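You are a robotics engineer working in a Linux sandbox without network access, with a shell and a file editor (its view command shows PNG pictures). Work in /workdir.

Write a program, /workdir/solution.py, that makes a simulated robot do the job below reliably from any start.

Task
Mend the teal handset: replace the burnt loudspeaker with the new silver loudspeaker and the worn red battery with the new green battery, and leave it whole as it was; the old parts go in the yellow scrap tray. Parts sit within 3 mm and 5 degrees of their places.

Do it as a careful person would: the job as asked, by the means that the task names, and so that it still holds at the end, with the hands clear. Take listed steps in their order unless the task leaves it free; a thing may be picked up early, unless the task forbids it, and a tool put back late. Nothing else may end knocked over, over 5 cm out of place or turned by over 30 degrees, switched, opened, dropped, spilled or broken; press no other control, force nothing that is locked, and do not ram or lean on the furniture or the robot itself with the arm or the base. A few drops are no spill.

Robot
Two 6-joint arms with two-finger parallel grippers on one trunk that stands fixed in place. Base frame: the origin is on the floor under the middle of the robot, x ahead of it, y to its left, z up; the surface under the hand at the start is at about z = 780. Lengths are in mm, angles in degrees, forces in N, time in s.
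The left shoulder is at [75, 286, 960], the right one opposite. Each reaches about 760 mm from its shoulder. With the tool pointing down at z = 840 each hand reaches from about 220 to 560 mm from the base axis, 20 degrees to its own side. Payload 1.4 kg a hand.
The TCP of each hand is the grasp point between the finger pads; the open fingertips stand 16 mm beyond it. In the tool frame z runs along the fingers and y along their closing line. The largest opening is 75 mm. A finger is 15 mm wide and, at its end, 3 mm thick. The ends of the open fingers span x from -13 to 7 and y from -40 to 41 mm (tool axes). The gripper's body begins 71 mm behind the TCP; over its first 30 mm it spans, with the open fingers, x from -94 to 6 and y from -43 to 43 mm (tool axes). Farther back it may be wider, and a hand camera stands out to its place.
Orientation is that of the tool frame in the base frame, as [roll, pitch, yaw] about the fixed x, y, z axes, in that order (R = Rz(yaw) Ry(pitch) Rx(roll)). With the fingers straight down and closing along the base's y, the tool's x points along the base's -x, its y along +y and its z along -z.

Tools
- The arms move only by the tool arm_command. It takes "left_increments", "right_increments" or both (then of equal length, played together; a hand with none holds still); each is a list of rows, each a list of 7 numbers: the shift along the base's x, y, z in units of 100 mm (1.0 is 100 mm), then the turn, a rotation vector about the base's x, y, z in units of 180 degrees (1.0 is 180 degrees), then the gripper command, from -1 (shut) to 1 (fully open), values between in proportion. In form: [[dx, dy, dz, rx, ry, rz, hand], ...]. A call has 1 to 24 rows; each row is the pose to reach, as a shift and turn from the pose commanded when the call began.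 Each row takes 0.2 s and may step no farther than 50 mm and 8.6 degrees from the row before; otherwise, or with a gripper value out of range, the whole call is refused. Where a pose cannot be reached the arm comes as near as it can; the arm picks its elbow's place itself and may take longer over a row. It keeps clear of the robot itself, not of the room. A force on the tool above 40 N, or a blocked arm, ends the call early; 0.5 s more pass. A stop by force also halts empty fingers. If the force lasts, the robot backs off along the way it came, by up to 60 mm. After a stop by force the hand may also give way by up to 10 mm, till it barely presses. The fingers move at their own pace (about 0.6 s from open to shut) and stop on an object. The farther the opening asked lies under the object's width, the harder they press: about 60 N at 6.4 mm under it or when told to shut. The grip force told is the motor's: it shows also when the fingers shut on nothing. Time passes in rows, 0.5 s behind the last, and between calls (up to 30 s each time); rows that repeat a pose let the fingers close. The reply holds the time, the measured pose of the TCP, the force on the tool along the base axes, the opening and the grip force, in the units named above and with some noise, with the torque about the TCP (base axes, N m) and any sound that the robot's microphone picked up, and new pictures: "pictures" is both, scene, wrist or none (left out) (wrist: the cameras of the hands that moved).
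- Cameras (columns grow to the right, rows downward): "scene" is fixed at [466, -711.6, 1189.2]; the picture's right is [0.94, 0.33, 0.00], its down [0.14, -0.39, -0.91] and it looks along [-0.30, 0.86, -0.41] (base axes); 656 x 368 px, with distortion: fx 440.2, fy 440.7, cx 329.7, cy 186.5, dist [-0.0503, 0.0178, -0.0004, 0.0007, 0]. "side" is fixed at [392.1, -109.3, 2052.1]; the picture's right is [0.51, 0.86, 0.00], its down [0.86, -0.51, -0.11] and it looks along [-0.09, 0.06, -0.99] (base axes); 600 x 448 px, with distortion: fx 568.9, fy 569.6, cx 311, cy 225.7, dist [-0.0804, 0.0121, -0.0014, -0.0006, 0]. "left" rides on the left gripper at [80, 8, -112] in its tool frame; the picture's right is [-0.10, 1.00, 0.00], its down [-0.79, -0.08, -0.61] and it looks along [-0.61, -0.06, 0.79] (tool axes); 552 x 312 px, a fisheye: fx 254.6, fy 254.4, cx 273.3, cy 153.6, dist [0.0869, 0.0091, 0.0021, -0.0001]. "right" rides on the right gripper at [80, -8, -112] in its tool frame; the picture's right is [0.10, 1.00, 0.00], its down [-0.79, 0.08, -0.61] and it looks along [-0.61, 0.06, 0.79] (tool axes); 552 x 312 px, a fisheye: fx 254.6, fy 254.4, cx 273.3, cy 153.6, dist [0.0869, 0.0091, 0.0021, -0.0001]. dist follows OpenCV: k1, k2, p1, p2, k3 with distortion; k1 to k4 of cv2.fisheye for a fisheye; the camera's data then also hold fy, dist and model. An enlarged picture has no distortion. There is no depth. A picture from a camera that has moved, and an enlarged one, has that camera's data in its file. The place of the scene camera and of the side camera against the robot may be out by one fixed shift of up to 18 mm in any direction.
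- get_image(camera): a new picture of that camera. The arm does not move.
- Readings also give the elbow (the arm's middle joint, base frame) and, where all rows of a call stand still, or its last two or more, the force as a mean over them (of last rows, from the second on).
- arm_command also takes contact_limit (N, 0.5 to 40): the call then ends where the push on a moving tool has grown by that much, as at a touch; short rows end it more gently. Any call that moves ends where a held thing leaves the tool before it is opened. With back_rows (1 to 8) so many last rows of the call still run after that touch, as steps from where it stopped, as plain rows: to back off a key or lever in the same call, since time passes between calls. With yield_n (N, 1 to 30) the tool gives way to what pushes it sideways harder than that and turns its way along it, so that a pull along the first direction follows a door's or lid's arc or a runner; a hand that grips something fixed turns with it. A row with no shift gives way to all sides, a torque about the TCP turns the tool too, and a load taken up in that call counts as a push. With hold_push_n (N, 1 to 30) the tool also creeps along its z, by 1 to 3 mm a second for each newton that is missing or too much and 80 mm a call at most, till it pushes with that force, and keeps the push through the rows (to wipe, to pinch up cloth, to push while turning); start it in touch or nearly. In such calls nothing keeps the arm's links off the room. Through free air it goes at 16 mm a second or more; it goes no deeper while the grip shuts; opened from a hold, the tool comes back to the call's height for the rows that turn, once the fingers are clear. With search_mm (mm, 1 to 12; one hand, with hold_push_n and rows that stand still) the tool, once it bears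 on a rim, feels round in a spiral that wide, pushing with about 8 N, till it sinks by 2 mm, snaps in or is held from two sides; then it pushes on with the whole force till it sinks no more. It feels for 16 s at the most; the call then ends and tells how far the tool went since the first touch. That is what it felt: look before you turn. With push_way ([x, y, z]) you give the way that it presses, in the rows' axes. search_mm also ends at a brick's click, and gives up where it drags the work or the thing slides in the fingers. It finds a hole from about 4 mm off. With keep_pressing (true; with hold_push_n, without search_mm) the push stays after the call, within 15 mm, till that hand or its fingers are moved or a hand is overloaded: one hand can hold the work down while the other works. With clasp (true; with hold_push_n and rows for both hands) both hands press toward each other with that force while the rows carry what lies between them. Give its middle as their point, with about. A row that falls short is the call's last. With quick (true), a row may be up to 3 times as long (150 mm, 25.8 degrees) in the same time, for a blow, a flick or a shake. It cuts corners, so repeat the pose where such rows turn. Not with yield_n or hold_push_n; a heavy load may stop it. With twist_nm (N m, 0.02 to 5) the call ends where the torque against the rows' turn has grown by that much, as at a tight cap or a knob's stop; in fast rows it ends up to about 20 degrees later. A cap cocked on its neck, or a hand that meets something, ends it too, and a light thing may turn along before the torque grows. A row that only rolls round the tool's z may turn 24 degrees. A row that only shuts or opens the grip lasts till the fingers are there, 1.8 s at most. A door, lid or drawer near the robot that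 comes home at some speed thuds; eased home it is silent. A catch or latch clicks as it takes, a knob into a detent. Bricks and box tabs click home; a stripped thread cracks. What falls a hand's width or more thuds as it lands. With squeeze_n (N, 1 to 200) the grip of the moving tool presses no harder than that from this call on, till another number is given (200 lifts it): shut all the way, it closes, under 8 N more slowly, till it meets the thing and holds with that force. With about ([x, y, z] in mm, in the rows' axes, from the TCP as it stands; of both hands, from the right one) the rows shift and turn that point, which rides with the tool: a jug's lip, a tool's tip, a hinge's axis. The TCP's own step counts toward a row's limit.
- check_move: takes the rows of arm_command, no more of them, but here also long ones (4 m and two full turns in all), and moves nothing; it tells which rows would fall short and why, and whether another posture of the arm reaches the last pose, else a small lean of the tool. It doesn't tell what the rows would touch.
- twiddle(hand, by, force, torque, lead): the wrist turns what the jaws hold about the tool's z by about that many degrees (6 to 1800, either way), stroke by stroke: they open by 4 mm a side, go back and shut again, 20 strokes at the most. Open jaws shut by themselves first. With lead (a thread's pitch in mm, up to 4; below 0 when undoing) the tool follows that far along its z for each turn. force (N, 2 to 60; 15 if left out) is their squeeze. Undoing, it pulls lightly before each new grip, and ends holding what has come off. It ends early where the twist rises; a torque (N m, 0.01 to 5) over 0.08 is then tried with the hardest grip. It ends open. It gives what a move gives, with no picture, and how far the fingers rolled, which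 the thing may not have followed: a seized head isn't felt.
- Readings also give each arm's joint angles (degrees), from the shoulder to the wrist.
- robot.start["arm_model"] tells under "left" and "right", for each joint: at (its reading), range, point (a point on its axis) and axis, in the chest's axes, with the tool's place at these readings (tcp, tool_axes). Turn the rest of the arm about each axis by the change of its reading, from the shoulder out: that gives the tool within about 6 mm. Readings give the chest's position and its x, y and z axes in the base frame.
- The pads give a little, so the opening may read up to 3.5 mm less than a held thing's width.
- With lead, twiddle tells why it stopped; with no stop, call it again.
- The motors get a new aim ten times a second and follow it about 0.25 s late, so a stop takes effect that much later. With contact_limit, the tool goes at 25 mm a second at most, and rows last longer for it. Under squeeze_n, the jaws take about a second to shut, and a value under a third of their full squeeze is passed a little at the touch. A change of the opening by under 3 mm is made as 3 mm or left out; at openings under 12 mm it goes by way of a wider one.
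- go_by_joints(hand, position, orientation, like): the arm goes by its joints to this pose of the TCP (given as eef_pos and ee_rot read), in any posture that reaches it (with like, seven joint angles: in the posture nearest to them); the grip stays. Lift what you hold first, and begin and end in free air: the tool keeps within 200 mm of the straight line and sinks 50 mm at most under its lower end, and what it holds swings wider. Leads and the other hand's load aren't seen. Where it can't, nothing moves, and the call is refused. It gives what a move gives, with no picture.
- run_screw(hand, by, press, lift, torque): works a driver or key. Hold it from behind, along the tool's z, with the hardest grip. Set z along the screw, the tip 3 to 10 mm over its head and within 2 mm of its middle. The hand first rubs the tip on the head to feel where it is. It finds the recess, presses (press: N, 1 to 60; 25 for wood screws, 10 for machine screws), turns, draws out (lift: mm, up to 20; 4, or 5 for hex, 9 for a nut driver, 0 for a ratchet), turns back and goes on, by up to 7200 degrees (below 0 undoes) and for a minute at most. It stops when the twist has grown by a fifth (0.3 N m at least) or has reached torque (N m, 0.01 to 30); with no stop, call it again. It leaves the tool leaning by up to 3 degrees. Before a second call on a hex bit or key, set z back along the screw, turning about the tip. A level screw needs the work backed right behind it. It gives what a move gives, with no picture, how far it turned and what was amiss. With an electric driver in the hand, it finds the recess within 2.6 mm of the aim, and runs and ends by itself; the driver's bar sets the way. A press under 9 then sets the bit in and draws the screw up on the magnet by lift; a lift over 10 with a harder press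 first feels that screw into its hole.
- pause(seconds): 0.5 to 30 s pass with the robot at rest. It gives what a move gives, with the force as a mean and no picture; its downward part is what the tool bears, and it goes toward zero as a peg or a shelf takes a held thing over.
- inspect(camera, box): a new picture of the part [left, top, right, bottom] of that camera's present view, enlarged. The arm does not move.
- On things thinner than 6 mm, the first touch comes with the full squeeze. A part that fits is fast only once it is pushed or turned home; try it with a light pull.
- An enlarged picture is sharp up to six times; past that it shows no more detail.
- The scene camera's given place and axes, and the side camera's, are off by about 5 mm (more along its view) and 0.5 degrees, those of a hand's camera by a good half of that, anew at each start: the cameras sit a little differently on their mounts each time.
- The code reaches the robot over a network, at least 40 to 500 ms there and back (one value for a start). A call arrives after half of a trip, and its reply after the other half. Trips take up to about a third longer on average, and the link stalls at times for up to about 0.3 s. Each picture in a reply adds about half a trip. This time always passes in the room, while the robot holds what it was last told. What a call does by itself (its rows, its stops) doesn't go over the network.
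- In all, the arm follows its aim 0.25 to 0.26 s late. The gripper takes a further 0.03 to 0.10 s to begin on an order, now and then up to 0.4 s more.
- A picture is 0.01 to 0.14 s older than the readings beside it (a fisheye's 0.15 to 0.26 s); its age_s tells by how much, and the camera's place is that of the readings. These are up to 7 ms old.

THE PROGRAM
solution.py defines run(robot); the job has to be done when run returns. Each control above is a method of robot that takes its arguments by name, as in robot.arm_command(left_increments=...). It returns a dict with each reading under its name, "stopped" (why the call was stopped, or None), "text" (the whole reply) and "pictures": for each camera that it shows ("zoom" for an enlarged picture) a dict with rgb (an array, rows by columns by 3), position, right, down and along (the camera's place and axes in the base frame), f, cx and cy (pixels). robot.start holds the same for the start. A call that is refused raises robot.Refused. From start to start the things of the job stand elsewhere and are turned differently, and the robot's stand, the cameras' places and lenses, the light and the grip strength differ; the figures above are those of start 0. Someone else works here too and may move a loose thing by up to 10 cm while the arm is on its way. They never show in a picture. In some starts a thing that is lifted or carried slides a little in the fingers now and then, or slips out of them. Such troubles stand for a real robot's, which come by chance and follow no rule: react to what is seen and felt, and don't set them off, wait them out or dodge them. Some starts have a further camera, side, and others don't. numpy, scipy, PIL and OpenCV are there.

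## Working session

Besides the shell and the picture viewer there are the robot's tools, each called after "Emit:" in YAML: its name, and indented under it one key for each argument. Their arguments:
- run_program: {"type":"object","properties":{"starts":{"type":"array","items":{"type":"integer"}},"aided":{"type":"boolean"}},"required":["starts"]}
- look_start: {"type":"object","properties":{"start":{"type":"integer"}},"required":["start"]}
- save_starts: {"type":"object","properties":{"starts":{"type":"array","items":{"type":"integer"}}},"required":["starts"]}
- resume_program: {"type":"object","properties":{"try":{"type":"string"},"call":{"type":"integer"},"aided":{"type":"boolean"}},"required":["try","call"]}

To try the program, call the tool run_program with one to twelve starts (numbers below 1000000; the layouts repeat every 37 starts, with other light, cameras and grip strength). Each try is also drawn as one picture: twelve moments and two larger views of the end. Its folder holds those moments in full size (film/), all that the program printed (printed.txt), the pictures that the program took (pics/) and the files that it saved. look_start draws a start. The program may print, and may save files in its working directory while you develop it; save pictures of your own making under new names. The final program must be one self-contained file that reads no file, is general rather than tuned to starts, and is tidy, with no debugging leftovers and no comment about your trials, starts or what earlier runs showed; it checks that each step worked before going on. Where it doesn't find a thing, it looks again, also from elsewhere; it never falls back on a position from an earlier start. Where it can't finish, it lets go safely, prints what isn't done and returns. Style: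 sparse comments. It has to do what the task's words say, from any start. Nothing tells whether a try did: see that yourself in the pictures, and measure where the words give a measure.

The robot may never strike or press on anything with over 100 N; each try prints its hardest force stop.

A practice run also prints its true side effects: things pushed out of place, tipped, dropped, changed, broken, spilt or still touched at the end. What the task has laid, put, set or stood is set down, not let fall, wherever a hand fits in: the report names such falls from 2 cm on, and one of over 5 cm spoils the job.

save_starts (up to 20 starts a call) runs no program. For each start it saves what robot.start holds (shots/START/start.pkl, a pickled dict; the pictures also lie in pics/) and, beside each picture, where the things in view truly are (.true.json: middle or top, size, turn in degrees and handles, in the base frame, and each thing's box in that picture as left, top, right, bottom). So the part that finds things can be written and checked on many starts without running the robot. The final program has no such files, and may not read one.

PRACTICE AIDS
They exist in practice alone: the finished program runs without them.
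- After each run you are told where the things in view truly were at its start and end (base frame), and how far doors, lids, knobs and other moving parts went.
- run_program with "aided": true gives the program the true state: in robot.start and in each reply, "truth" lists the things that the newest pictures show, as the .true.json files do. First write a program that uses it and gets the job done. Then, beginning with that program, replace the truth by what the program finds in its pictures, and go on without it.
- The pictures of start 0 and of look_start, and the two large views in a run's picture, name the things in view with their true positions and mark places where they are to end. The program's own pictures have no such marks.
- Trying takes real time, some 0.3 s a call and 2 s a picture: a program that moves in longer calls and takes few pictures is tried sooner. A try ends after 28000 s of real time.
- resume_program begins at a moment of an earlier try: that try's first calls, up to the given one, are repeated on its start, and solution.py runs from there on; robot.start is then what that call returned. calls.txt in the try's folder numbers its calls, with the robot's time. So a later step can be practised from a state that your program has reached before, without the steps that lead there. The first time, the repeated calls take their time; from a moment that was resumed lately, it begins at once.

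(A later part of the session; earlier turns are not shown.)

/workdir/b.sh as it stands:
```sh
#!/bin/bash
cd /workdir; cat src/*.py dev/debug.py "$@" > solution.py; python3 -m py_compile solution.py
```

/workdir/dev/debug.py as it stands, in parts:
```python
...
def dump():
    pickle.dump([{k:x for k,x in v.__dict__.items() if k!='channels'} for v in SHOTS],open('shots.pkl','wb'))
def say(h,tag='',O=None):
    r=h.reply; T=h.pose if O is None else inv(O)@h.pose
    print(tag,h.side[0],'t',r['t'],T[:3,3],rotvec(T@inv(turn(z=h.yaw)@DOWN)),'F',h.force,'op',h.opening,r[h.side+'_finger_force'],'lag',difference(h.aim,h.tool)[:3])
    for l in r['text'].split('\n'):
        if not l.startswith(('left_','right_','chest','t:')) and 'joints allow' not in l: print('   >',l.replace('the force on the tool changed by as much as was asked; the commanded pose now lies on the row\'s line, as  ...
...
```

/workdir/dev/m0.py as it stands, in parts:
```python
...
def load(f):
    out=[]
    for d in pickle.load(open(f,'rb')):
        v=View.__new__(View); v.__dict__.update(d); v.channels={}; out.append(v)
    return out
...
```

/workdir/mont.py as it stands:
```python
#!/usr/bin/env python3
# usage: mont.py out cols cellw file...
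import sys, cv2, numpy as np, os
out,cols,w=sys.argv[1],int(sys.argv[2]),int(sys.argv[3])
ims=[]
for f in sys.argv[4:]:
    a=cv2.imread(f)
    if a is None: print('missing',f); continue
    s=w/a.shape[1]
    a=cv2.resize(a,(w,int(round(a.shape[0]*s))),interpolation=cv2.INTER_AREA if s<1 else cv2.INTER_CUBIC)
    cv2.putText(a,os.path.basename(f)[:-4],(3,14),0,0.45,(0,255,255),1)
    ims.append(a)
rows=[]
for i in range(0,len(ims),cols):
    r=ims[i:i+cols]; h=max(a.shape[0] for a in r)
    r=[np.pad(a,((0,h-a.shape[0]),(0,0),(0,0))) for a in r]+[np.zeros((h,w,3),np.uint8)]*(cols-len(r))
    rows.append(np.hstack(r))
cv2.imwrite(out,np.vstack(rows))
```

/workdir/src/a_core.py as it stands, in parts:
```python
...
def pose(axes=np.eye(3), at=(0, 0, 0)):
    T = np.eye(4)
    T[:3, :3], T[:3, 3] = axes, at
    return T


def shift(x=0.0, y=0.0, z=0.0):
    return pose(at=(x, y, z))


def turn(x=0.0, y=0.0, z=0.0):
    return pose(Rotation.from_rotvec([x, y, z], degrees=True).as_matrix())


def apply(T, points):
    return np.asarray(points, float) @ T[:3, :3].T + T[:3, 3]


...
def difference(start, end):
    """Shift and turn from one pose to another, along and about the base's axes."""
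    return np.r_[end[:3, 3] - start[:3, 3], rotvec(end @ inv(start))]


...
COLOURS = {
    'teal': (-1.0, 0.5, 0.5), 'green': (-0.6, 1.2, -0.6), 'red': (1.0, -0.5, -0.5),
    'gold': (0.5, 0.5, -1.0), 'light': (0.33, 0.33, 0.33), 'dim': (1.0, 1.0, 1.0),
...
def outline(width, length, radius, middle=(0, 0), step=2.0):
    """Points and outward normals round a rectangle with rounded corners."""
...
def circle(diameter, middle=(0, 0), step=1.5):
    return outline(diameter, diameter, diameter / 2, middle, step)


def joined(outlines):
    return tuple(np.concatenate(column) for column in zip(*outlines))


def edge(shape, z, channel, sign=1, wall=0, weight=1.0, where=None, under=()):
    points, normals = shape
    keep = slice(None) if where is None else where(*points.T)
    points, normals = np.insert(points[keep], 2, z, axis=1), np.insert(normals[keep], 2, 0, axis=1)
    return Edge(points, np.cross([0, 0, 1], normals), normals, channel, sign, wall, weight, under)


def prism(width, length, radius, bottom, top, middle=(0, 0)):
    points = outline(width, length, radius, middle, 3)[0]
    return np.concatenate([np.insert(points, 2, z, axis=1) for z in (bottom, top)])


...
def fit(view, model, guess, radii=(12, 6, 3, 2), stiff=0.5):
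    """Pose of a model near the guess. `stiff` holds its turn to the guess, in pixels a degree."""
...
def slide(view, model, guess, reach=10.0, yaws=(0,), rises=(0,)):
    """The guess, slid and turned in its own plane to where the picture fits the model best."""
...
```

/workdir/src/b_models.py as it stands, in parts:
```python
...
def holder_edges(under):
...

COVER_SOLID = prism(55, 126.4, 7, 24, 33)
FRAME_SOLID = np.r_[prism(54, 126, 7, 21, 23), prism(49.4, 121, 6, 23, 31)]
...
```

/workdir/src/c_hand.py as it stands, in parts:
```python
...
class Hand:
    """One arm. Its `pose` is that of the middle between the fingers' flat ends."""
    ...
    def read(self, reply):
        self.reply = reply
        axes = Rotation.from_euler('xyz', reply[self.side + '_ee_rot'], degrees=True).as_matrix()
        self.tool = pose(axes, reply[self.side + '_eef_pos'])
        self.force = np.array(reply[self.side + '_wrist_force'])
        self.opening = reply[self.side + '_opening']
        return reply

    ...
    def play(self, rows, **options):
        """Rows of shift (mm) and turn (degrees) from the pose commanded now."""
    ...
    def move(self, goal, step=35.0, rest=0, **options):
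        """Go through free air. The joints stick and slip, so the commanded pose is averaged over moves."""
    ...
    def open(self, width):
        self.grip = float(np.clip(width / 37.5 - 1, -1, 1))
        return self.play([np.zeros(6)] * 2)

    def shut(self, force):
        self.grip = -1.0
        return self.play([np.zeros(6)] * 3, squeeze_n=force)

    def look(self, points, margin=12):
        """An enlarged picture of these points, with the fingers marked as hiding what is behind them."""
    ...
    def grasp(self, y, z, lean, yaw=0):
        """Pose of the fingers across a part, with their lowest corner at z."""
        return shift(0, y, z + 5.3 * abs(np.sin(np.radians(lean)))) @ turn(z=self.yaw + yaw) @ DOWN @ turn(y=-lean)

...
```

View /workdir/pics/m2.png

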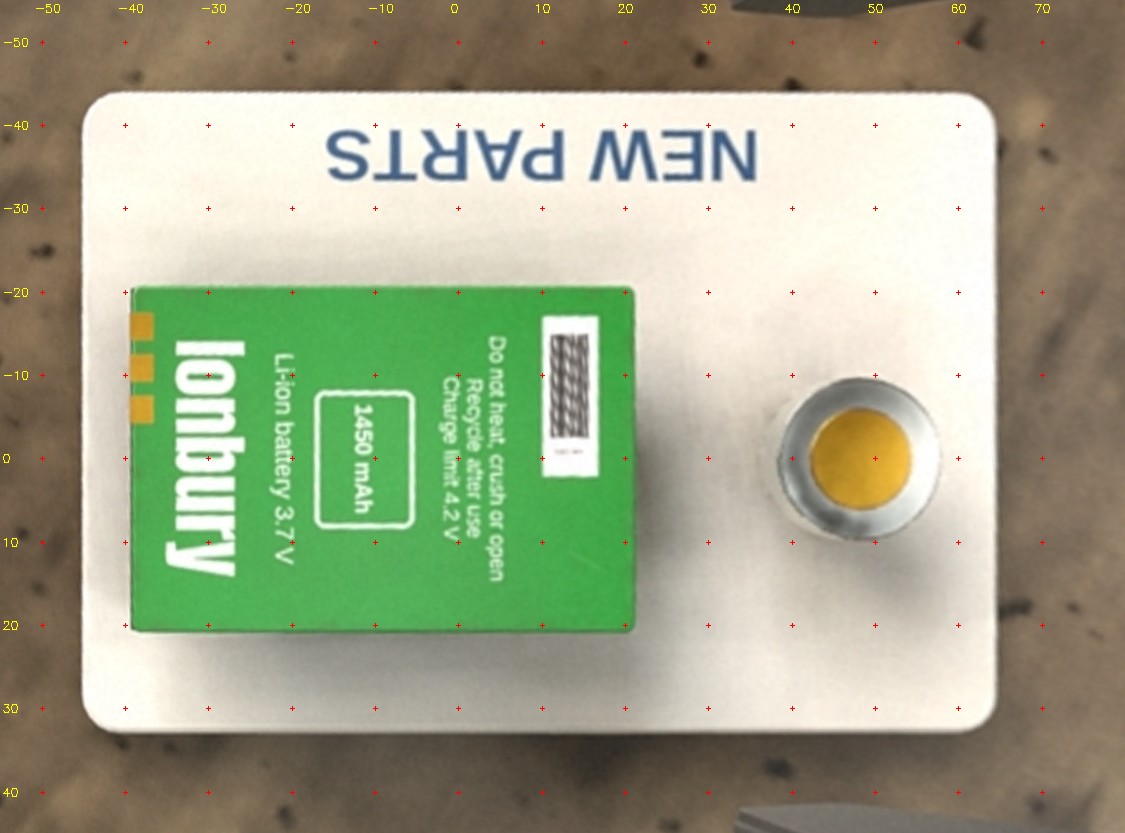

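```bash
cd /workdir && python3 - <<'E'
s=open('src/b_models.py').read()
i=s.index("COVER_SOLID =")
s=s[:i]+'''def polygon(corners, step=1.5):
    """Points and outward normals along corners given anticlockwise."""
    sides = []
    for a, b in zip(np.array(corners, float), np.roll(corners, -1, axis=0)):
        count = int(norm(b - a) / step)
        sides.append((np.linspace(a, b, count + 2)[1:-1], np.tile((b - a)[::-1] * [1, -1] / norm(b - a), (count, 1))))
    return joined(sides)


def contacts(length, y):
    return joined([outline(3, length, 0, (x, y), 1.2) for x in (-15.85, -10.85, -5.85)])


def battery_edges(colour):
    shape = outline(41.55, 60.2, 1, (0, -9.1))
    return [
        edge(shape, 28.9, colour, wall=-1),
        edge(outline(16.6, 12.1, 1.2, (0, -11.3), 1.5), 29, colour, sign=-1),
        edge(outline(19.2, 6.8, 0, (-7.45, 13.4), 1.5), 29, colour, sign=-1),
    ]


COVER_SOLID = prism(55, 126.4, 7, 24, 33)
FRAME_SOLID = np.r_[prism(54, 126, 7, 21, 23), prism(49.4, 121, 6, 23, 31), prism(49, 121, 5, 19, 21)]
BATTERY_SOLID = prism(41.6, 60.2, 1, 23, 29, (0, -9.1))
SPEAKER_SOLID = prism(20, 20, 10, 17, 23, (0, 42))
BODY_SOLID = prism(54, 126, 7, 12, 21)

COVER = [edge(outline(55, 126.3, 7), 32.5, 'teal', wall=-1)]
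GRILLE = joined([outline(1.9, 2.12, 0, (-11.65 + 3.48 * i, 29.52 + 3.76 * j)) for i in range(6) for j in range(7)])
FRAME = [
    edge(GRILLE, 31, 'dim', sign=-1, weight=0.3),
    edge(circle(8.2, (14.6, 40.3)), 31.1, 'light'),
    edge(contacts(4.2, -41.9), 30.9, 'gold', weight=0.5, where=lambda x, y: y < -40),
]
WELL = [
    edge(outline(40.7, 59.6, 1, (-0.1, -9.15)), 22.75, 'light', wall=-1),
    edge(outline(42.65, 61.6, 0, (0, -9.15)), 31, 'light', wall=1, where=lambda x, y: (y < -23) | (y > 5)),
    edge(polygon([(0.05, -33), (4.15, -22.25), (-4.05, -22.25)]), 22.75, 'light', sign=-1),
]
RIM = [edge(outline(54, 126, 7), 20.75, 'teal', wall=-1), edge(outline(49.4, 121.9, 5.1), 20.7, 'teal', sign=-1, weight=0.5)]
SOCKET = [edge(circle(24.25, (0, 42)), 19.45, 'green', sign=-1, wall=-1, under=[SPEAKER_SOLID])]
BURNT = [edge(circle(12.3, (0, 42), 1), 22.7, 'red', sign=-1), edge(circle(19.9, (0, 42), 1), 22.6, 'red', wall=-1)]
SILVER = [edge(circle(12.2, (0, 42), 0.7), 22.7, 'gold')]

CLOSED = holder_edges([BODY_SOLID, COVER_SOLID]) + COVER
FRAMED = holder_edges([BODY_SOLID, FRAME_SOLID]) + FRAME
BARE = holder_edges([BODY_SOLID]) + RIM
'''
open('src/b_models.py','w').write(s)
s=open('src/a_core.py').read()
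s=s.replace("'teal': (-1.0, 0.5, 0.5)","'teal': (-1.0, 0.1, 0.9)")
open('src/a_core.py','w').write(s)
E
cat > dev/lib1.py <<'E'
import builtins
LOG=open('log.txt','w') if __name__!='__main__' else sys.stdout
def print(*a,**k): builtins.print(*a,file=LOG,flush=True)
EXT=prism(80,180,1,12,30)
def see(h,model,guess,ext=EXT,stiff=.5,hide=()):
    v=h.look(apply(guess,ext)); v.hidden+=[apply(inv(v.camera),s) for s in hide]; r=fit(v,model,guess,(10,6,3,2),stiff)
    if r.share<.9:
        r2=fit(v,model,slide(v,model,guess,16,(-5,0,5),(-10,0,10)),(10,6,3,2),stiff)
        if r2.share>r.share: r=r2
    return r.pose
def resumed(robot,n=0,tips=([7.23,1.9,11.58],[0.24,1.83,14.72])):
    d=pickle.load(open('/workdir/shots/%d/start.pkl'%n,'rb')); st=robot.start
    class Rb:
        start=d
        def __getattr__(s,k): return getattr(robot,k)
    L,R=Hand(Rb(),'left'),Hand(Rb(),'right')
    for h,t in zip((L,R),tips): h.read(st); h.aim=h.tool; h.samples=0; h.grip=-1 if st[h.side+'_finger_force']>5 or h.opening<2 else h.opening/37.5-1; h.tip=shift(*t)
    return L,R
def run(robot):
    try: go(robot)
    finally: dump()
E
cat > dev/e11.py <<'E'
def go(robot):
    L,R=resumed(robot); L.grip=32/37.5-1
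    O=see(L,BARE,shift(360,0,780)); O=see(L,BARE,O)
    L.move(O@L.grasp(42,45,0)); O=see(L,BARE,O)
    rng=np.random.default_rng(0)
    for mode in ('int1','int.6','dither','slow'):
      for trial in range(4):
        G=O@shift(*rng.uniform(-3,3,3))@L.grasp(42,35,0); L.move(G,step=3)
        out=[difference(L.pose,G)]
        for k in range(7):
            e=difference(L.tool,G@inv(L.tip))
            if mode=='int1': L.play([e,e])
            elif mode=='int.6': L.play([e*.6,e*.6])
            elif mode=='slow': L.play([e*s for s in (.2,.4,.6,.8,.8,.8)])
            else: L.play([e*.8+np.r_[a,a,a,0,0,0] for a in (1.5,-1.2,.9,-.6,.3,0,0)])
            out.append(difference(L.pose,G))
        out=np.array(out); print(mode,'err',norm(out[:,:3],axis=1),'rot',norm(out[:,3:],axis=1)[[0,-1]])
        if trial==0: print(out[:,:3].T)
        if trial<2: O2=see(L,BARE,O)
E
./b.sh dev/lib1.py dev/e11.py; tail -3 runs/021_start0/calls.txt
```

```text
95 117.8 s arm_command
96 119.9 s arm_command
97 120.0 s inspect
```

Emit:
resume_program:
  try: "021_start0"
  call: 96

```text
start 0: the program ran to its end; ended at 305 s after 140 calls; force stops 0; side effects: none; picture: runs/023_start0/film.png
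truly, at the start (base frame, mm): silver loudspeaker middle [360.0, -188.0, 797.0], turned -60.0 degrees; green battery middle [389.0, -238.0, 797.0], turned -60.0 degrees; teal handset middle [360.0, 0.0, 797.0], turned -90.0 degrees; inner frame middle [360.0, 0.0, 805.0], turned -90.0 degrees; teal cover middle [360.0, 0.0, 809.0], turned -90.0 degrees; yellow scrap tray top [355.0, 190.0, 784.0], turned -90.0 degrees; steel phone holder middle [360.0, 0.0, 789.0], turned -90.0 degrees; spares block middle [373.0, -222.0, 787.0], turned -60.0 degrees; yellow scrap tray middle [355.0, 190.0, 790.0], turned -90.0 degrees; speaker board middle [475.0, 0.0, 781.0], turned -90.0 degrees; soldering iron middle [515.0, 126.0, 811.0], turned 0.0 degrees; iron rest middle [515.0, 135.0, 800.0], turned -90.0 degrees; brass wool middle [625.0, 100.0, 794.0]; brass wool pot middle [625.0, 100.0, 795.0], turned -90.0 degrees; yellow cloth middle [661.0, -234.0, 783.0], its own corners [[580.0, -162.0, 787.0], [590.0, -309.0, 783.0], [737.0, -304.0, 784.0], [724.0, -161.0, 783.0]], 100% lying open; spare battery middle [672.0, -75.0, 782.0], turned 94.0 degrees
truly, at the end (base frame, mm): silver loudspeaker middle [360.0, -188.0, 797.0], turned -60.0 degrees; green battery middle [389.0, -238.0, 797.0], turned -60.0 degrees; teal handset middle [360.0, 0.0, 797.0], turned -90.0 degrees; inner frame middle [254.0, 200.0, 786.0], turned -90.0 degrees; teal cover middle [353.0, 340.0, 784.0], turned -90.0 degrees; burnt loudspeaker middle [360.0, 42.0, 800.0], turned -90.0 degrees; worn red battery middle [355.0, 173.0, 787.0], turned -90.0 degrees; yellow scrap tray top [355.0, 190.0, 784.0], turned -90.0 degrees; steel phone holder middle [360.0, 0.0, 789.0], turned -90.0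 degrees; speaker board middle [475.0, 0.0, 781.0], turned -90.0 degrees; yellow scrap tray middle [355.0, 190.0, 790.0], turned -90.0 degrees; soldering iron middle [515.0, 126.0, 811.0], turned 0.0 degrees; iron rest middle [515.0, 135.0, 800.0], turned -90.0 degrees; spares block middle [373.0, -222.0, 787.0], turned -60.0 degrees; brass wool middle [625.0, 100.0, 794.0]; brass wool pot middle [625.0, 100.0, 795.0], turned -90.0 degrees
```

```bash
cd /workdir && cat runs/023_start0/log.txt
```

```text
   fit 001 v0 ['BARE'] 0.57 286 moved [1.3  1.45 5.19] [1.94 1.43 0.55]
   fit 002 v0 ['BARE'] 0.98 445 moved [0.4  1.99 5.42] [2.25 1.7  0.5 ]
   fit 003 v1 ['BARE'] 0.98 444 moved [0.03 0.09 0.21] [-0.04  0.04 -0.03]
   fit 004 v2 ['BARE'] 1.00 201 moved [ 1.76 -0.24 -1.88] [-0.18  0.06  0.25]
int1 err [2.36 2.16 1.41 0.88 1.06 1.36 0.48 0.86] rot [0.25 0.29]
[[-0.49 -0.16 -0.43  0.09  0.19 -1.06  0.1   0.57]
 [-0.4  -0.04  0.41 -0.51  0.63  0.72 -0.46 -0.47]
 [-2.27  2.15 -1.27  0.71  0.83 -0.47  0.05  0.44]]
   fit 005 v3 ['BARE'] 0.99 162 moved [ 0.59 -0.8   0.41] [-0.2  -0.04 -0.09]
int1 err [1.85 0.86 1.1  1.94 1.63 1.09 0.55 1.67] rot [0.22 0.21]
   fit 006 v4 ['BARE'] 0.99 165 moved [-0.1  -0.68 -0.01] [-0.35 -0.07 -0.  ]
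int1 err [1.32 0.61 0.97 0.96 1.3  1.91 0.49 0.82] rot [0.27 0.21]
int1 err [0.31 0.4  1.24 0.28 0.64 0.61 0.39 0.28] rot [0.27 0.31]
int.6 err [1.07 0.83 0.73 0.57 0.57 0.73 1.01 0.69] rot [0.37 0.3 ]
[[-1.03 -0.47 -0.07 -0.05 -0.05  0.13  0.76 -0.45]
 [-0.28  0.68  0.46 -0.54 -0.54  0.68 -0.66  0.26]
 [-0.01  0.07  0.56  0.16  0.16 -0.23  0.14 -0.45]]
   fit 007 v5 ['BARE'] 0.99 171 moved [-0.28 -1.26  0.31] [-0.42 -0.12 -0.17]
int.6 err [1.28 0.37 0.47 1.17 0.59 1.68 1.6  0.31] rot [0.23 0.12]
   fit 008 v6 ['BARE'] 0.99 160 moved [ 0.58 -0.89 -0.13] [ 0.08 -0.09 -0.07]
int.6 err [1.6  1.09 0.91 1.29 0.98 0.66 0.75 0.75] rot [0.05 0.13]
int.6 err [1.79 1.06 0.57 0.57 0.42 0.91 1.   0.98] rot [0.11 0.33]
dither err [0.75 0.83 0.75 0.99 0.61 0.35 0.22 0.9 ] rot [0.45 0.23]
[[-0.08 -0.59  0.02  0.24 -0.18 -0.19  0.16 -0.24]
 [ 0.74  0.48 -0.62 -0.84 -0.32  0.28  0.1   0.52]
 [ 0.11 -0.31 -0.41  0.47  0.49  0.09 -0.11 -0.7 ]]
   fit 009 v7 ['BARE'] 0.99 168 moved [-0.35 -1.13  0.32] [-0.3  -0.09 -0.19]
dither err [0.94 0.97 0.59 0.73 1.58 2.19 0.8  2.23] rot [0.14 0.19]
   fit 010 v8 ['BARE'] 0.99 151 moved [-0.19 -1.37  0.24] [-0.16 -0.08 -0.16]
dither err [0.49 0.86 0.74 2.45 0.78 0.99 1.06 1.15] rot [0.27 0.41]
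dither err [1.14 0.86 0.51 0.54 0.5  0.88 0.86 0.63] rot [0.3  0.22]
slow err [2.23 0.84 1.49 1.59 0.69 0.84 0.8  1.96] rot [0.18 0.32]
[[-0.64 -0.76  0.33  1.05 -0.64 -0.11  0.62 -0.95]
 [ 0.7   0.02  0.72 -1.07  0.03 -0.11 -0.24  0.77]
 [ 2.02 -0.37 -1.27 -0.54  0.26  0.82  0.46 -1.53]]
   fit 011 v9 ['BARE'] 0.99 162 moved [ 0.05 -0.54 -0.07] [-0.14 -0.03 -0.06]
slow err [2.04 0.26 0.34 0.4  1.19 1.52 1.54 2.06] rot [0.12 0.17]
   fit 012 v10 ['BARE'] 0.99 164 moved [ 0.18 -0.53 -0.08] [-0.18 -0.04 -0.05]
slow err [1.17 0.88 1.42 0.35 0.37 1.21 0.33 0.61] rot [0.05 0.05]
slow err [0.96 0.31 0.97 1.05 0.71 0.84 2.23 0.94] rot [0.2  0.19]
```

```bash
cd /workdir && cat >> dev/lib1.py <<'E'
def settle(h,G,tol=(1,1,.6),n=8,frame=None):
    for k in range(n):
        h.move(G,step=4,rest=1)
        e=(inv(G)@h.pose)[:3,3]
        if (abs(e)<tol).all(): break
    print('settle',k+1,e)
def pull(h,O,n=9):
    z0=h.pose[2,3]
    for i in range(n):
        r=h.play([np.r_[O[:3,2]*k,0,0,0] for k in (1.25,2.5,2.5,2.5)]); say(h,'pull',O)
        if 'pop' in r['text'] or (h.pose[2,3]-z0>4 and abs(h.force[2])<4): return True
        if h.pose[2,3]-z0>7: break
    h.play([np.r_[-O[:3,2]*2.5*k,0,0,0] for k in range(1,i+2)]); return False
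SPK=prism(30,30,1,17,23,(0,42))
E
cat > dev/e12.py <<'E'
def go(robot):
    L,R=resumed(robot); L.grip=32/37.5-1
    O=see(L,BARE,shift(360,0,780)); O=see(L,BARE,O)
    M=holder_edges([BODY_SOLID])+[e._replace(under=[SPEAKER_SOLID]) for e in RIM]+SOCKET+BURNT
    L.move(O@L.grasp(42,45,0)); O=see(L,M,O)
    L.move(O@L.grasp(42,28,0),step=8); O=see(L,M,O)
    for i in range(3):
        settle(L,O@L.grasp(42,20.3,0)); O=see(L,M,O); say(L,'down',O)
        if abs((inv(O)@L.pose)[2,3]-20.3)<.6: break
    L.shut(30); say(L,'shut',O)
    O=see(L,M,O); say(L,'shut',O)
    pull(L,O)
    L.move(shift(z=10)@L.pose); say(L,'up',O)
    S=see(L,BURNT,L.pose@inv(L.grasp(42,20.3,0)),SPK,stiff=50); print('held',(inv(S)@L.pose)[:3,3])
    O=see(L,BARE,O,hide=[apply(S,SPEAKER_SOLID)])
    szoom_=robot.inspect(camera='scene',box=[380,185,440,225])
    L.move(shift(0,-40,30)@L.pose); L.look(apply(O,SPK))
E
./b.sh dev/lib1.py dev/e12.py
```

```text
(no output)
```

Emit:
resume_program:
  try: "021_start0"
  call: 96

```text
start 0: the program ran to its end; ended at 142 s after 29 calls; force stops 0; side effects: bad speaker is still touched; picture: runs/024_start0/film.png
truly, at the start (base frame, mm): silver loudspeaker middle [360.0, -188.0, 797.0], turned -60.0 degrees; green battery middle [389.0, -238.0, 797.0], turned -60.0 degrees; teal handset middle [360.0, 0.0, 797.0], turned -90.0 degrees; inner frame middle [360.0, 0.0, 805.0], turned -90.0 degrees; teal cover middle [360.0, 0.0, 809.0], turned -90.0 degrees; yellow scrap tray top [355.0, 190.0, 784.0], turned -90.0 degrees; steel phone holder middle [360.0, 0.0, 789.0], turned -90.0 degrees; spares block middle [373.0, -222.0, 787.0], turned -60.0 degrees; yellow scrap tray middle [355.0, 190.0, 790.0], turned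 -90.0 degrees; speaker board middle [475.0, 0.0, 781.0], turned -90.0 degrees; soldering iron middle [515.0, 126.0, 811.0], turned 0.0 degrees; iron rest middle [515.0, 135.0, 800.0], turned -90.0 degrees; brass wool middle [625.0, 100.0, 794.0]; brass wool pot middle [625.0, 100.0, 795.0], turned -90.0 degrees; yellow cloth middle [661.0, -234.0, 783.0], its own corners [[580.0, -162.0, 787.0], [590.0, -309.0, 783.0], [737.0, -304.0, 784.0], [724.0, -161.0, 783.0]], 100% lying open; spare battery middle [672.0, -75.0, 782.0], turned 94.0 degrees
truly, at the end (base frame, mm): silver loudspeaker middle [360.0, -188.0, 797.0], turned -60.0 degrees; green battery middle [389.0, -238.0, 797.0], turned -60.0 degrees; teal handset middle [360.0, 0.0, 797.0], turned -90.0 degrees; inner frame middle [254.0, 200.0, 786.0], turned -90.0 degrees; teal cover middle [353.0, 340.0, 784.0], turned -90.0 degrees; burnt loudspeaker middle [361.0, 1.0, 847.0], turned -90.0 degrees; worn red battery middle [355.0, 173.0, 787.0], turned -90.0 degrees; yellow scrap tray top [355.0, 190.0, 784.0], turned -90.0 degrees; steel phone holder middle [360.0, 0.0, 789.0], turned -90.0 degrees; speaker board middle [475.0, 0.0, 781.0], turned -90.0 degrees; yellow scrap tray middle [355.0, 190.0, 790.0], turned -90.0 degrees; soldering iron middle [515.0, 126.0, 811.0], turned 0.0 degrees; iron rest middle [515.0, 135.0, 800.0], turned -90.0 degrees; spares block middle [373.0, -222.0, 787.0], turned -60.0 degrees; brass wool middle [625.0, 100.0, 794.0]; brass wool pot middle [625.0, 100.0, 795.0], turned -90.0 degrees
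```

```bash
cd /workdir && R=$(ls -d runs/* | tail -1); cat $R/log.txt; ls $R $R/pics; python3 mont.py pics/m1.png 4 450 $R/f00[4-9].jpg $R/f01*.jpg $(ls $R/pics/*.png | tail -2)
```

```text
   fit 001 v0 ['BARE'] 0.57 286 moved [1.3  1.45 5.19] [1.94 1.43 0.55]
   fit 002 v0 ['BARE'] 0.98 445 moved [0.4  1.99 5.42] [2.25 1.7  0.5 ]
   fit 003 v1 ['BARE'] 0.98 444 moved [0.03 0.09 0.21] [-0.04  0.04 -0.03]
   fit 004 v2 [] 1.00 289 moved [ 1.65 -0.19 -2.21] [ 0.11 -0.13  0.2 ]
   fit 005 v3 [] 0.99 248 moved [ 0.93  0.26 -1.11] [ 0.3 -0.   0. ]
settle 3 [-0.15  0.54  0.33]
   fit 006 v4 [] 0.96 218 moved [-0.96 -2.37  0.74] [ 0.16  0.04 -0.29]
down l t 126.6 [ 1.28 44.2  19.11] [-0.09 -0.25  0.07] F [ 0.4 -0.6 -0.2] op 31.6 0.1 lag [ 0.31 -0.09 -0.24]
settle 1 [-0.65  0.84 -0.22]
   fit 007 v5 [] 0.97 230 moved [-0.34 -0.08 -0.24] [-0.29  0.02  0.07]
down l t 127.9 [ 1.24 41.46 20.97] [ 0.1  -0.37 -0.01] F [-1.9  1.8  0.1] op 31.6 0.1 lag [ 0.53 -0.41  0.12]
settle 5 [ 0.13 -0.41  0.42]
   fit 008 v6 [] 0.93 220 moved [0.36 0.09 0.4 ] [ 0.42 -0.01 -0.13]
down l t 133.2 [-0.86 41.97 19.17] [-0.32  0.04  0.12] F [-0.3 -0.2 -1.1] op 31.6 0.1 lag [-0.28  0.08 -0.27]
shut l t 135.0 [-0.28 42.24 20.29] [-0.22  0.03  0.02] F [-0.9  0.5  0.7] op 18.7 25.6 lag [0.32 0.28 0.83]
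   fit 009 v7 [] 0.95 222 moved [-0.    0.05  0.28] [-0.6  -0.53  0.04]
shut l t 135.0 [-0.31 42.28 20.46] [ 0.38  0.57 -0.02] F [-0.9  0.5  0.7] op 18.7 25.6 lag [0.32 0.28 0.83]
pull l t 136.6 [-0.35 42.31 21.26] [ 0.38  0.67 -0.02] F [ 0.1  0.4 -0.4] op 18.7 26.2 lag [ 0.27  0.38 -0.87]
pull l t 138.1 [-0.01 43.01 23.74] [0.38 0.67 0.08] F [ 0.6  0.1 -1.1] op 18.7 25.7 lag [ 0.62  1.08 -0.87]
pull l t 139.5 [-0.24 42.41 26.16] [0.38 0.57 0.08] F [ 0.5 -0.9  0.3] op 18.7 25.9 lag [ 0.37  0.48 -0.97]
up l t 140.3 [-0.34 43.13 36.44] [0.38 0.57 0.08] F [ 3.2 -3.4 -0.7] op 18.7 26.2 lag [0.07 0.2  0.2 ]
   fit 010 v8 ['BURNT'] 0.78 46 moved [0.52 0.29 0.83] [ 0.  0. -0.]
   fit 011 v8 ['BURNT'] 0.76 45 moved [ 1.    7.26 10.78] [-0.  0.  0.]
held [-0.52 41.71 19.47]
   fit 012 v9 ['BARE'] 0.99 197 moved [0.26 1.44 0.98] [-0.5   0.63  0.29]
runs/024_start0:
calls.txt
f001.jpg
f002.jpg
f003.jpg
f004.jpg
f005.jpg
f006.jpg
f007.jpg
f008.jpg
f009.jpg
f010.jpg
f011.jpg
f012.jpg
film
film.png
log.txt
pics
printed.txt
shots.pkl
solution.py

runs/024_start0/pics:
119_zoom.json
119_zoom.png
120_zoom.json
120_zoom.png
122_zoom.json
122_zoom.png
124_zoom.json
124_zoom.png
129_zoom.json
129_zoom.png
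131_zoom.json
131_zoom.png
138_zoom.json
138_zoom.png
140_zoom.json
140_zoom.png
146_zoom.json
146_zoom.png
147_zoom.json
147_zoom.png
148_zoom.json
148_zoom.png
150_zoom.json
150_zoom.png
```

View /workdir/pics/m1.png

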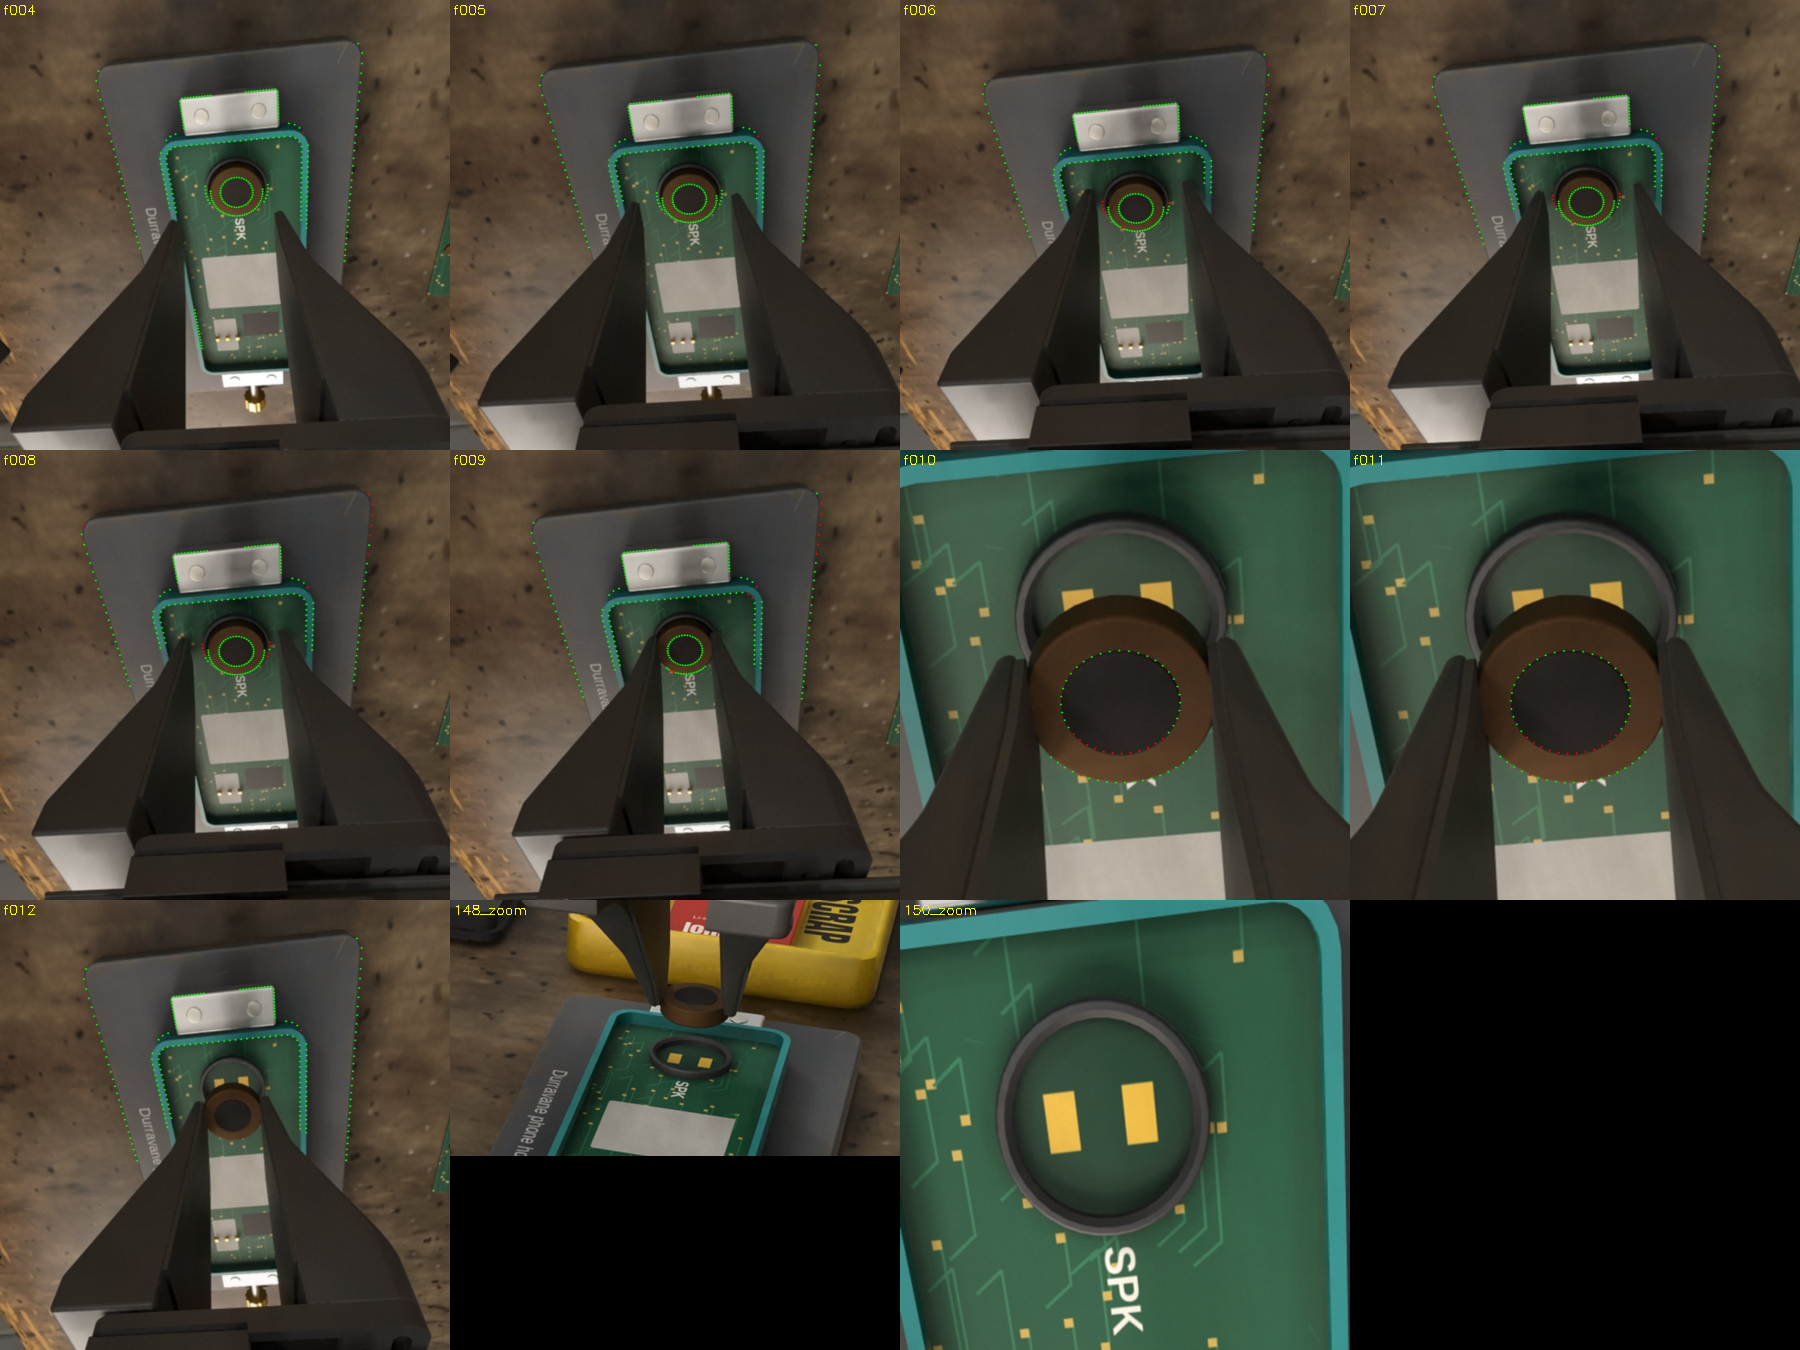

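```bash
cd /workdir && tail -6 runs/024_start0/calls.txt; cat > dev/e13.py <<'E'
def spiral(O,r,depth,n=20,turns=2.5):
    rows=[]
    for k in range(n):
        s=(k+1)/n; a=2*np.pi*turns*s; rr=r*min(1,2*s)
        rows.append(np.r_[O[:3,:3]@[rr*np.cos(a),rr*np.sin(a),-depth],0,0,0])
    return rows+[np.r_[-O[:3,2]*depth,0,0,0]]*2
def go(robot):
    L,R=resumed(robot)
    for k in range(3): L.read(robot.pause(seconds=1)); print(L.tool[:3,3],L.force)
    for k in range(3): L.play([np.zeros(6)]*2); print(L.tool[:3,3],L.force)
    O=shift(362,2,783)@turn(2,1.7,.5)
    G=shift(-.5,41.7,19.8)@L.grasp(0,0,0)
    L.move(O@shift(z=14)@G)
    hide=lambda:[apply(L.pose@inv(G),SPEAKER_SOLID)]
    O=see(L,BARE,O,hide=hide())
    for mode in ('spiral','search'):
      for off in ((0,0),(1.2,0),(0,-2),(2,2)):
        L.move(O@shift(*off,8)@G,step=5); O=see(L,BARE,O,hide=hide())
        settle(L,O@shift(*off,4.5)@G,(.6,.6,1)); say(L,'%s %s'%(mode,off),O)
        L.move(O@shift(*off,-1.5)@G,step=1.5,rest=2); say(L,'  down',O)
        if mode=='spiral': L.play(spiral(O,2.5,0))
        else: L.play([np.zeros(6)]*3,hold_push_n=6,search_mm=4,push_way=[float(v) for v in -O[:3,2]])
        say(L,'  after',O)
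        O=see(L,BARE,O,hide=hide()); say(L,'  seen',O)
        L.play([np.r_[O[:3,2]*k*2,0,0,0] for k in range(1,5)])
E
./b.sh dev/lib1.py dev/e13.py
```

```text
120 140.3 s arm_command
121 140.4 s inspect
122 140.7 s inspect
123 140.8 s inspect
124 142.1 s arm_command
125 142.2 s inspect
```

Emit:
resume_program:
  try: "024_start0"
  call: 123

```text
start 0: the program ran to its end; ended at 294 s after 73 calls; force stops 0; side effects: bad speaker is still touched; picture: runs/025_start0/film.png
truly, at the start (base frame, mm): silver loudspeaker middle [360.0, -188.0, 797.0], turned -60.0 degrees; green battery middle [389.0, -238.0, 797.0], turned -60.0 degrees; teal handset middle [360.0, 0.0, 797.0], turned -90.0 degrees; inner frame middle [360.0, 0.0, 805.0], turned -90.0 degrees; teal cover middle [360.0, 0.0, 809.0], turned -90.0 degrees; yellow scrap tray top [355.0, 190.0, 784.0], turned -90.0 degrees; steel phone holder middle [360.0, 0.0, 789.0], turned -90.0 degrees; spares block middle [373.0, -222.0, 787.0], turned -60.0 degrees; yellow scrap tray middle [355.0, 190.0, 790.0], turned -90.0 degrees; speaker board middle [475.0, 0.0, 781.0], turned -90.0 degrees; soldering iron middle [515.0, 126.0, 811.0], turned 0.0 degrees; iron rest middle [515.0, 135.0, 800.0], turned -90.0 degrees; brass wool middle [625.0, 100.0, 794.0]; brass wool pot middle [625.0, 100.0, 795.0], turned -90.0 degrees; yellow cloth middle [661.0, -234.0, 783.0], its own corners [[580.0, -162.0, 787.0], [590.0, -309.0, 783.0], [737.0, -304.0, 784.0], [724.0, -161.0, 783.0]], 100% lying open; spare battery middle [672.0, -75.0, 782.0], turned 94.0 degrees
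truly, at the end (base frame, mm): silver loudspeaker middle [360.0, -188.0, 797.0], turned -60.0 degrees; green battery middle [389.0, -238.0, 797.0], turned -60.0 degrees; teal handset middle [360.0, 0.0, 797.0], turned -90.0 degrees; inner frame middle [254.0, 200.0, 786.0], turned -90.0 degrees; teal cover middle [353.0, 340.0, 784.0], turned -90.0 degrees; burnt loudspeaker middle [359.0, 43.0, 803.0], turned -88.0 degrees; worn red battery middle [355.0, 173.0, 787.0], turned -90.0 degrees; yellow scrap tray top [355.0, 190.0, 784.0], turned -90.0 degrees; steel phone holder middle [360.0, 0.0, 789.0], turned -90.0 degrees; speaker board middle [475.0, 0.0, 781.0], turned -90.0 degrees; yellow scrap tray middle [355.0, 190.0, 790.0], turned -90.0 degrees; iron rest middle [515.0, 135.0, 800.0], turned -90.0 degrees; soldering iron middle [515.0, 126.0, 811.0], turned 0.0 degrees; spares block middle [373.0, -222.0, 787.0], turned -60.0 degrees; brass wool middle [625.0, 100.0, 794.0]; brass wool pot middle [625.0, 100.0, 795.0], turned -90.0 degrees
```

```bash
cd /workdir && R=$(ls -d runs/* | tail -1); cat $R/log.txt
```

```text
[361.2  47.5 832.6] [ 1.4 -0.7 -0.3]
[361.2  47.5 832.6] [ 1.7 -0.6 -1. ]
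[361.2  47.5 832.7] [ 1.5 -0.4 -1. ]
[361.2  47.5 832.7] [ 0.5 -1.7 -0.2]
[361.2  47.5 832.7] [ 0.  -0.6 -0.5]
[361.2  47.5 832.7] [ 0.9 -1.2 -0.6]
   fit 001 v0 ['BARE'] 0.75 142 moved [-0.45 -1.78  0.7 ] [-0.03  0.07  0.09]
   fit 002 v0 ['BARE'] 1.00 225 moved [0.29 0.18 0.94] [-0.43  0.11  0.02]
   fit 003 v1 ['BARE'] 0.99 187 moved [ 1.79  0.98 -0.26] [ 0.23 -0.05  0.28]
settle 4 [-0.13 -0.58 -0.09]
spiral (0, 0) l t 155.4 [-1.08 41.57 24.39] [-0.01 -0.05 -0.17] F [-0.7 -0.4  1.6] op 18.7 26.0 lag [-0.4  -0.09  0.07]
  down l t 157.5 [-0.01 41.53 19.54] [ 0.09 -0.15 -0.17] F [ 0.6 -1.4  4.8] op 18.7 25.7 lag [ 0.32 -0.15  0.8 ]
  after l t 162.5 [-0.72 40.92 19.13] [ 0.09 -0.05 -0.17] F [-1.8  2.6  2.6] op 18.7 26.1 lag [-0.38 -0.75  0.4 ]
   fit 004 v2 ['BARE'] 0.99 175 moved [-0.59 -0.83 -0.73] [ 0.1   0.02 -0.26]
  seen l t 162.5 [-0.32 41.73 19.79] [-0.02 -0.07  0.09] F [-1.8  2.6  2.6] op 18.7 26.1 lag [-0.38 -0.75  0.4 ]
   fit 005 v3 ['BARE'] 0.99 186 moved [-0.04  0.29  0.81] [-0.12 -0.01  0.08]
settle 1 [ 0.01 -0.1   0.7 ]
spiral (1.2, 0) l t 166.1 [ 0.6  41.71 23.6 ] [0.2  0.04 0.12] F [ 1.4 -1.8  0.4] op 18.7 25.4 lag [-0.06 -0.01 -0.48]
  down l t 167.9 [ 0.65 41.88 19.39] [ 0.2  -0.06  0.12] F [-1.4  1.1  3.4] op 18.7 26.0 lag [-0.01  0.07  0.71]
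  after l t 173.0 [ 0.5  41.63 19.27] [ 0.01 -0.17 -0.09] F [-1.6  1.7  4.1] op 18.7 26.2 lag [-0.21 -0.13  0.61]
   fit 006 v4 ['BARE'] 1.00 179 moved [-0.04 -0.45 -0.95] [-0.02 -0.01  0.03]
  seen l t 173.0 [ 0.56 42.08 20.24] [ 0.03 -0.15 -0.12] F [-1.6  1.7  4.1] op 18.7 26.2 lag [-0.21 -0.13  0.61]
   fit 007 v5 ['BARE'] 0.99 190 moved [-1.16 -0.5   0.89] [-0.09  0.02 -0.12]
settle 1 [-0.43 -0.06 -0.05]
spiral (0, -2) l t 176.6 [-0.56 39.27 24.35] [ 0.12 -0.08 -0.1 ] F [0.  1.4 1.3] op 18.7 25.8 lag [-0.06 -0.3   0.02]
  down l t 178.7 [-0.47 40.02 21.36] [ 0.32 -0.08  0.01] F [-0.1  0.3  5.8] op 18.7 25.9 lag [0.07 0.11 2.01]
  after l t 183.7 [ 0.45 41.33 20.13] [ 0.12 -0.38 -0.1 ] F [-2.2  3.4  2.6] op 18.7 25.8 lag [0.87 1.51 0.81]
   fit 008 v6 ['BARE'] 0.99 181 moved [ 0.7   0.28 -0.85] [0.11 0.05 0.02]
  seen l t 183.7 [-0.23 41.04 20.9 ] [ 0.01 -0.43 -0.12] F [-2.2  3.4  2.6] op 18.7 25.8 lag [0.87 1.51 0.81]
   fit 009 v7 ['BARE'] 1.00 184 moved [1.42 2.02 0.82] [-0.01  0.04  0.18]
settle 1 [-0.01  0.01  0.58]
spiral (2, 2) l t 187.3 [ 1.51 43.69 23.72] [-0.08 -0.06 -0.11] F [ 1.3 -1.8  0.1] op 18.7 25.6 lag [-0.02  0.02 -0.38]
  down l t 189.2 [ 1.39 43.8  21.49] [-0.18 -0.06 -0.11] F [ 0.  -0.2  5.4] op 18.7 26.4 lag [-0.02  0.03  2.15]
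  after l t 194.2 [ 1.   43.62 21.1 ] [-0.08 -0.06 -0.11] F [-2.3  1.9  7.4] op 18.7 26.2 lag [-0.42 -0.17  1.75]
   fit 010 v8 ['BARE'] 1.00 172 moved [-0.81 -1.07 -1.32] [ 0.1   0.04 -0.07]
  seen l t 194.2 [ 1.76 44.68 22.35] [-0.18 -0.1  -0.04] F [-2.3  1.9  7.4] op 18.7 26.2 lag [-0.42 -0.17  1.75]
   fit 011 v9 ['BARE'] 0.99 178 moved [-0.99 -1.28  1.09] [-0.07 -0.12 -0.21]
settle 1 [0.2  0.05 0.55]
search (0, 0) l t 197.9 [-0.45 41.9  23.75] [-0.    0.11  0.08] F [-0.6  0.2 -0.1] op 18.7 26.0 lag [ 0.04  0.14 -0.36]
  down l t 199.7 [-0.69 42.29 19.55] [0.1  0.01 0.08] F [ 3.2 -3.3  5.7] op 18.7 26.0 lag [-0.1   0.35  0.84]
  after l t 216.5 [-0.39 43.15 18.89] [-0.39 -0.91 -0.63] F [ 2.8 -1.8  8.8] op 18.7 25.4 lag [0. 0. 0.]
   > the left tool went since the first touch: [-0.1, 0.3, 0.0]
   fit 012 v10 ['BARE'] 0.99 177 moved [ 0.19  0.89 -1.22] [0.04 0.08 0.15]
  seen l t 216.5 [-0.46 42.25 20.09] [-0.42 -0.99 -0.78] F [ 2.8 -1.8  8.8] op 18.7 25.4 lag [0. 0. 0.]
   > the left tool went since the first touch: [-0.1, 0.3, 0.0]
   fit 013 v11 ['BARE'] 0.99 175 moved [1.05 0.87 0.76] [ 0.35 -0.03  0.34]
settle 3 [ 0.22  0.14 -0.12]
search (1.2, 0) l t 222.4 [ 0.84 41.92 24.42] [ 0.1  -0.03  0.01] F [-1.2  1.1 -0.8] op 18.7 26.7 lag [0.09 0.13 0.08]
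  down l t 224.4 [ 0.14 42.   20.99] [ 0.1   0.07 -0.09] F [-0.3 -0.5  2.1] op 18.7 25.7 lag [-0.32  0.11  1.8 ]
  after l t 241.6 [ 0.09 42.21 19.18] [ 0.   -0.43  0.01] F [-0.8  0.6  6.4] op 18.7 25.8 lag [0. 0. 0.]
   > the left tool went since the first touch: [-0.3, 0.1, 0.1]
   fit 014 v12 ['BARE'] 0.99 175 moved [-0.2  -0.34 -0.49] [-0.43  0.   -0.12]
  seen l t 241.6 [ 0.2  42.62 19.99] [ 0.44 -0.43  0.12] F [-0.8  0.6  6.4] op 18.7 25.8 lag [0. 0. 0.]
   > the left tool went since the first touch: [-0.3, 0.1, 0.1]
   fit 015 v13 ['BARE'] 0.99 186 moved [-1.17 -0.88  0.77] [-0.09  0.01 -0.23]
settle 3 [-0.15 -0.19 -0.54]
search (0, -2) l t 247.5 [-0.69 39.55 24.84] [-0.16  0.15 -0.07] F [-1.2  0.8 -0.1] op 18.7 25.9 lag [-0.1  -0.09  0.38]
  down l t 249.5 [-0.69 39.98 21.84] [-0.06  0.15 -0.07] F [ 1.5 -2.4  5.9] op 18.7 25.8 lag [-0.03  0.13  2.37]
  after l t 266.4 [-1.45 39.18 19.98] [ 2.55 -2.73 -1.64] F [0.9 5.1 6.2] op 18.7 25.5 lag [0. 0. 0.]
   > the left tool went since the first touch: [0.2, 0.5, -1.6]
   fit 016 v14 ['BARE'] 1.00 182 moved [-1.42 -2.   -0.43] [-0.25  0.17 -0.14]
  seen l t 266.4 [-0.11 41.22 20.59] [ 2.81 -2.89 -1.51] F [0.9 5.1 6.2] op 18.7 25.5 lag [0. 0. 0.]
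   > the left tool went since the first touch: [0.2, 0.5, -1.6]
   fit 017 v15 ['BARE'] 0.99 196 moved [0.53 1.3  0.3 ] [ 0.23 -0.02  0.04]
settle 3 [-0.18 -0.18 -0.14]
search (2, 2) l t 272.7 [ 1.32 43.52 24.44] [-0.14 -0.2   0.02] F [-0.7  1.5  0. ] op 18.7 25.8 lag [-0.14 -0.11  0.11]
  down l t 274.7 [ 1.48 43.6  20.34] [-0.13 -0.2  -0.08] F [-0.8  1.5  3.4] op 18.7 26.2 lag [ 0.   -0.09  1.37]
  after l t 292.0 [ 1.62 44.   19.17] [ 0.08 -0.51 -0.37] F [ 3.  -3.1  7.6] op 18.7 25.9 lag [0. 0. 0.]
   > the left tool went since the first touch: [0.0, 0.3, 0.0]
   fit 018 v16 ['BARE'] 1.00 175 moved [ 1.89  1.42 -0.55] [ 0.01 -0.14  0.3 ]
  seen l t 292.0 [-0.06 42.58 19.71] [ 0.06 -0.37 -0.67] F [ 3.  -3.1  7.6] op 18.7 25.9 lag [0. 0. 0.]
   > the left tool went since the first touch: [0.0, 0.3, 0.0]
```

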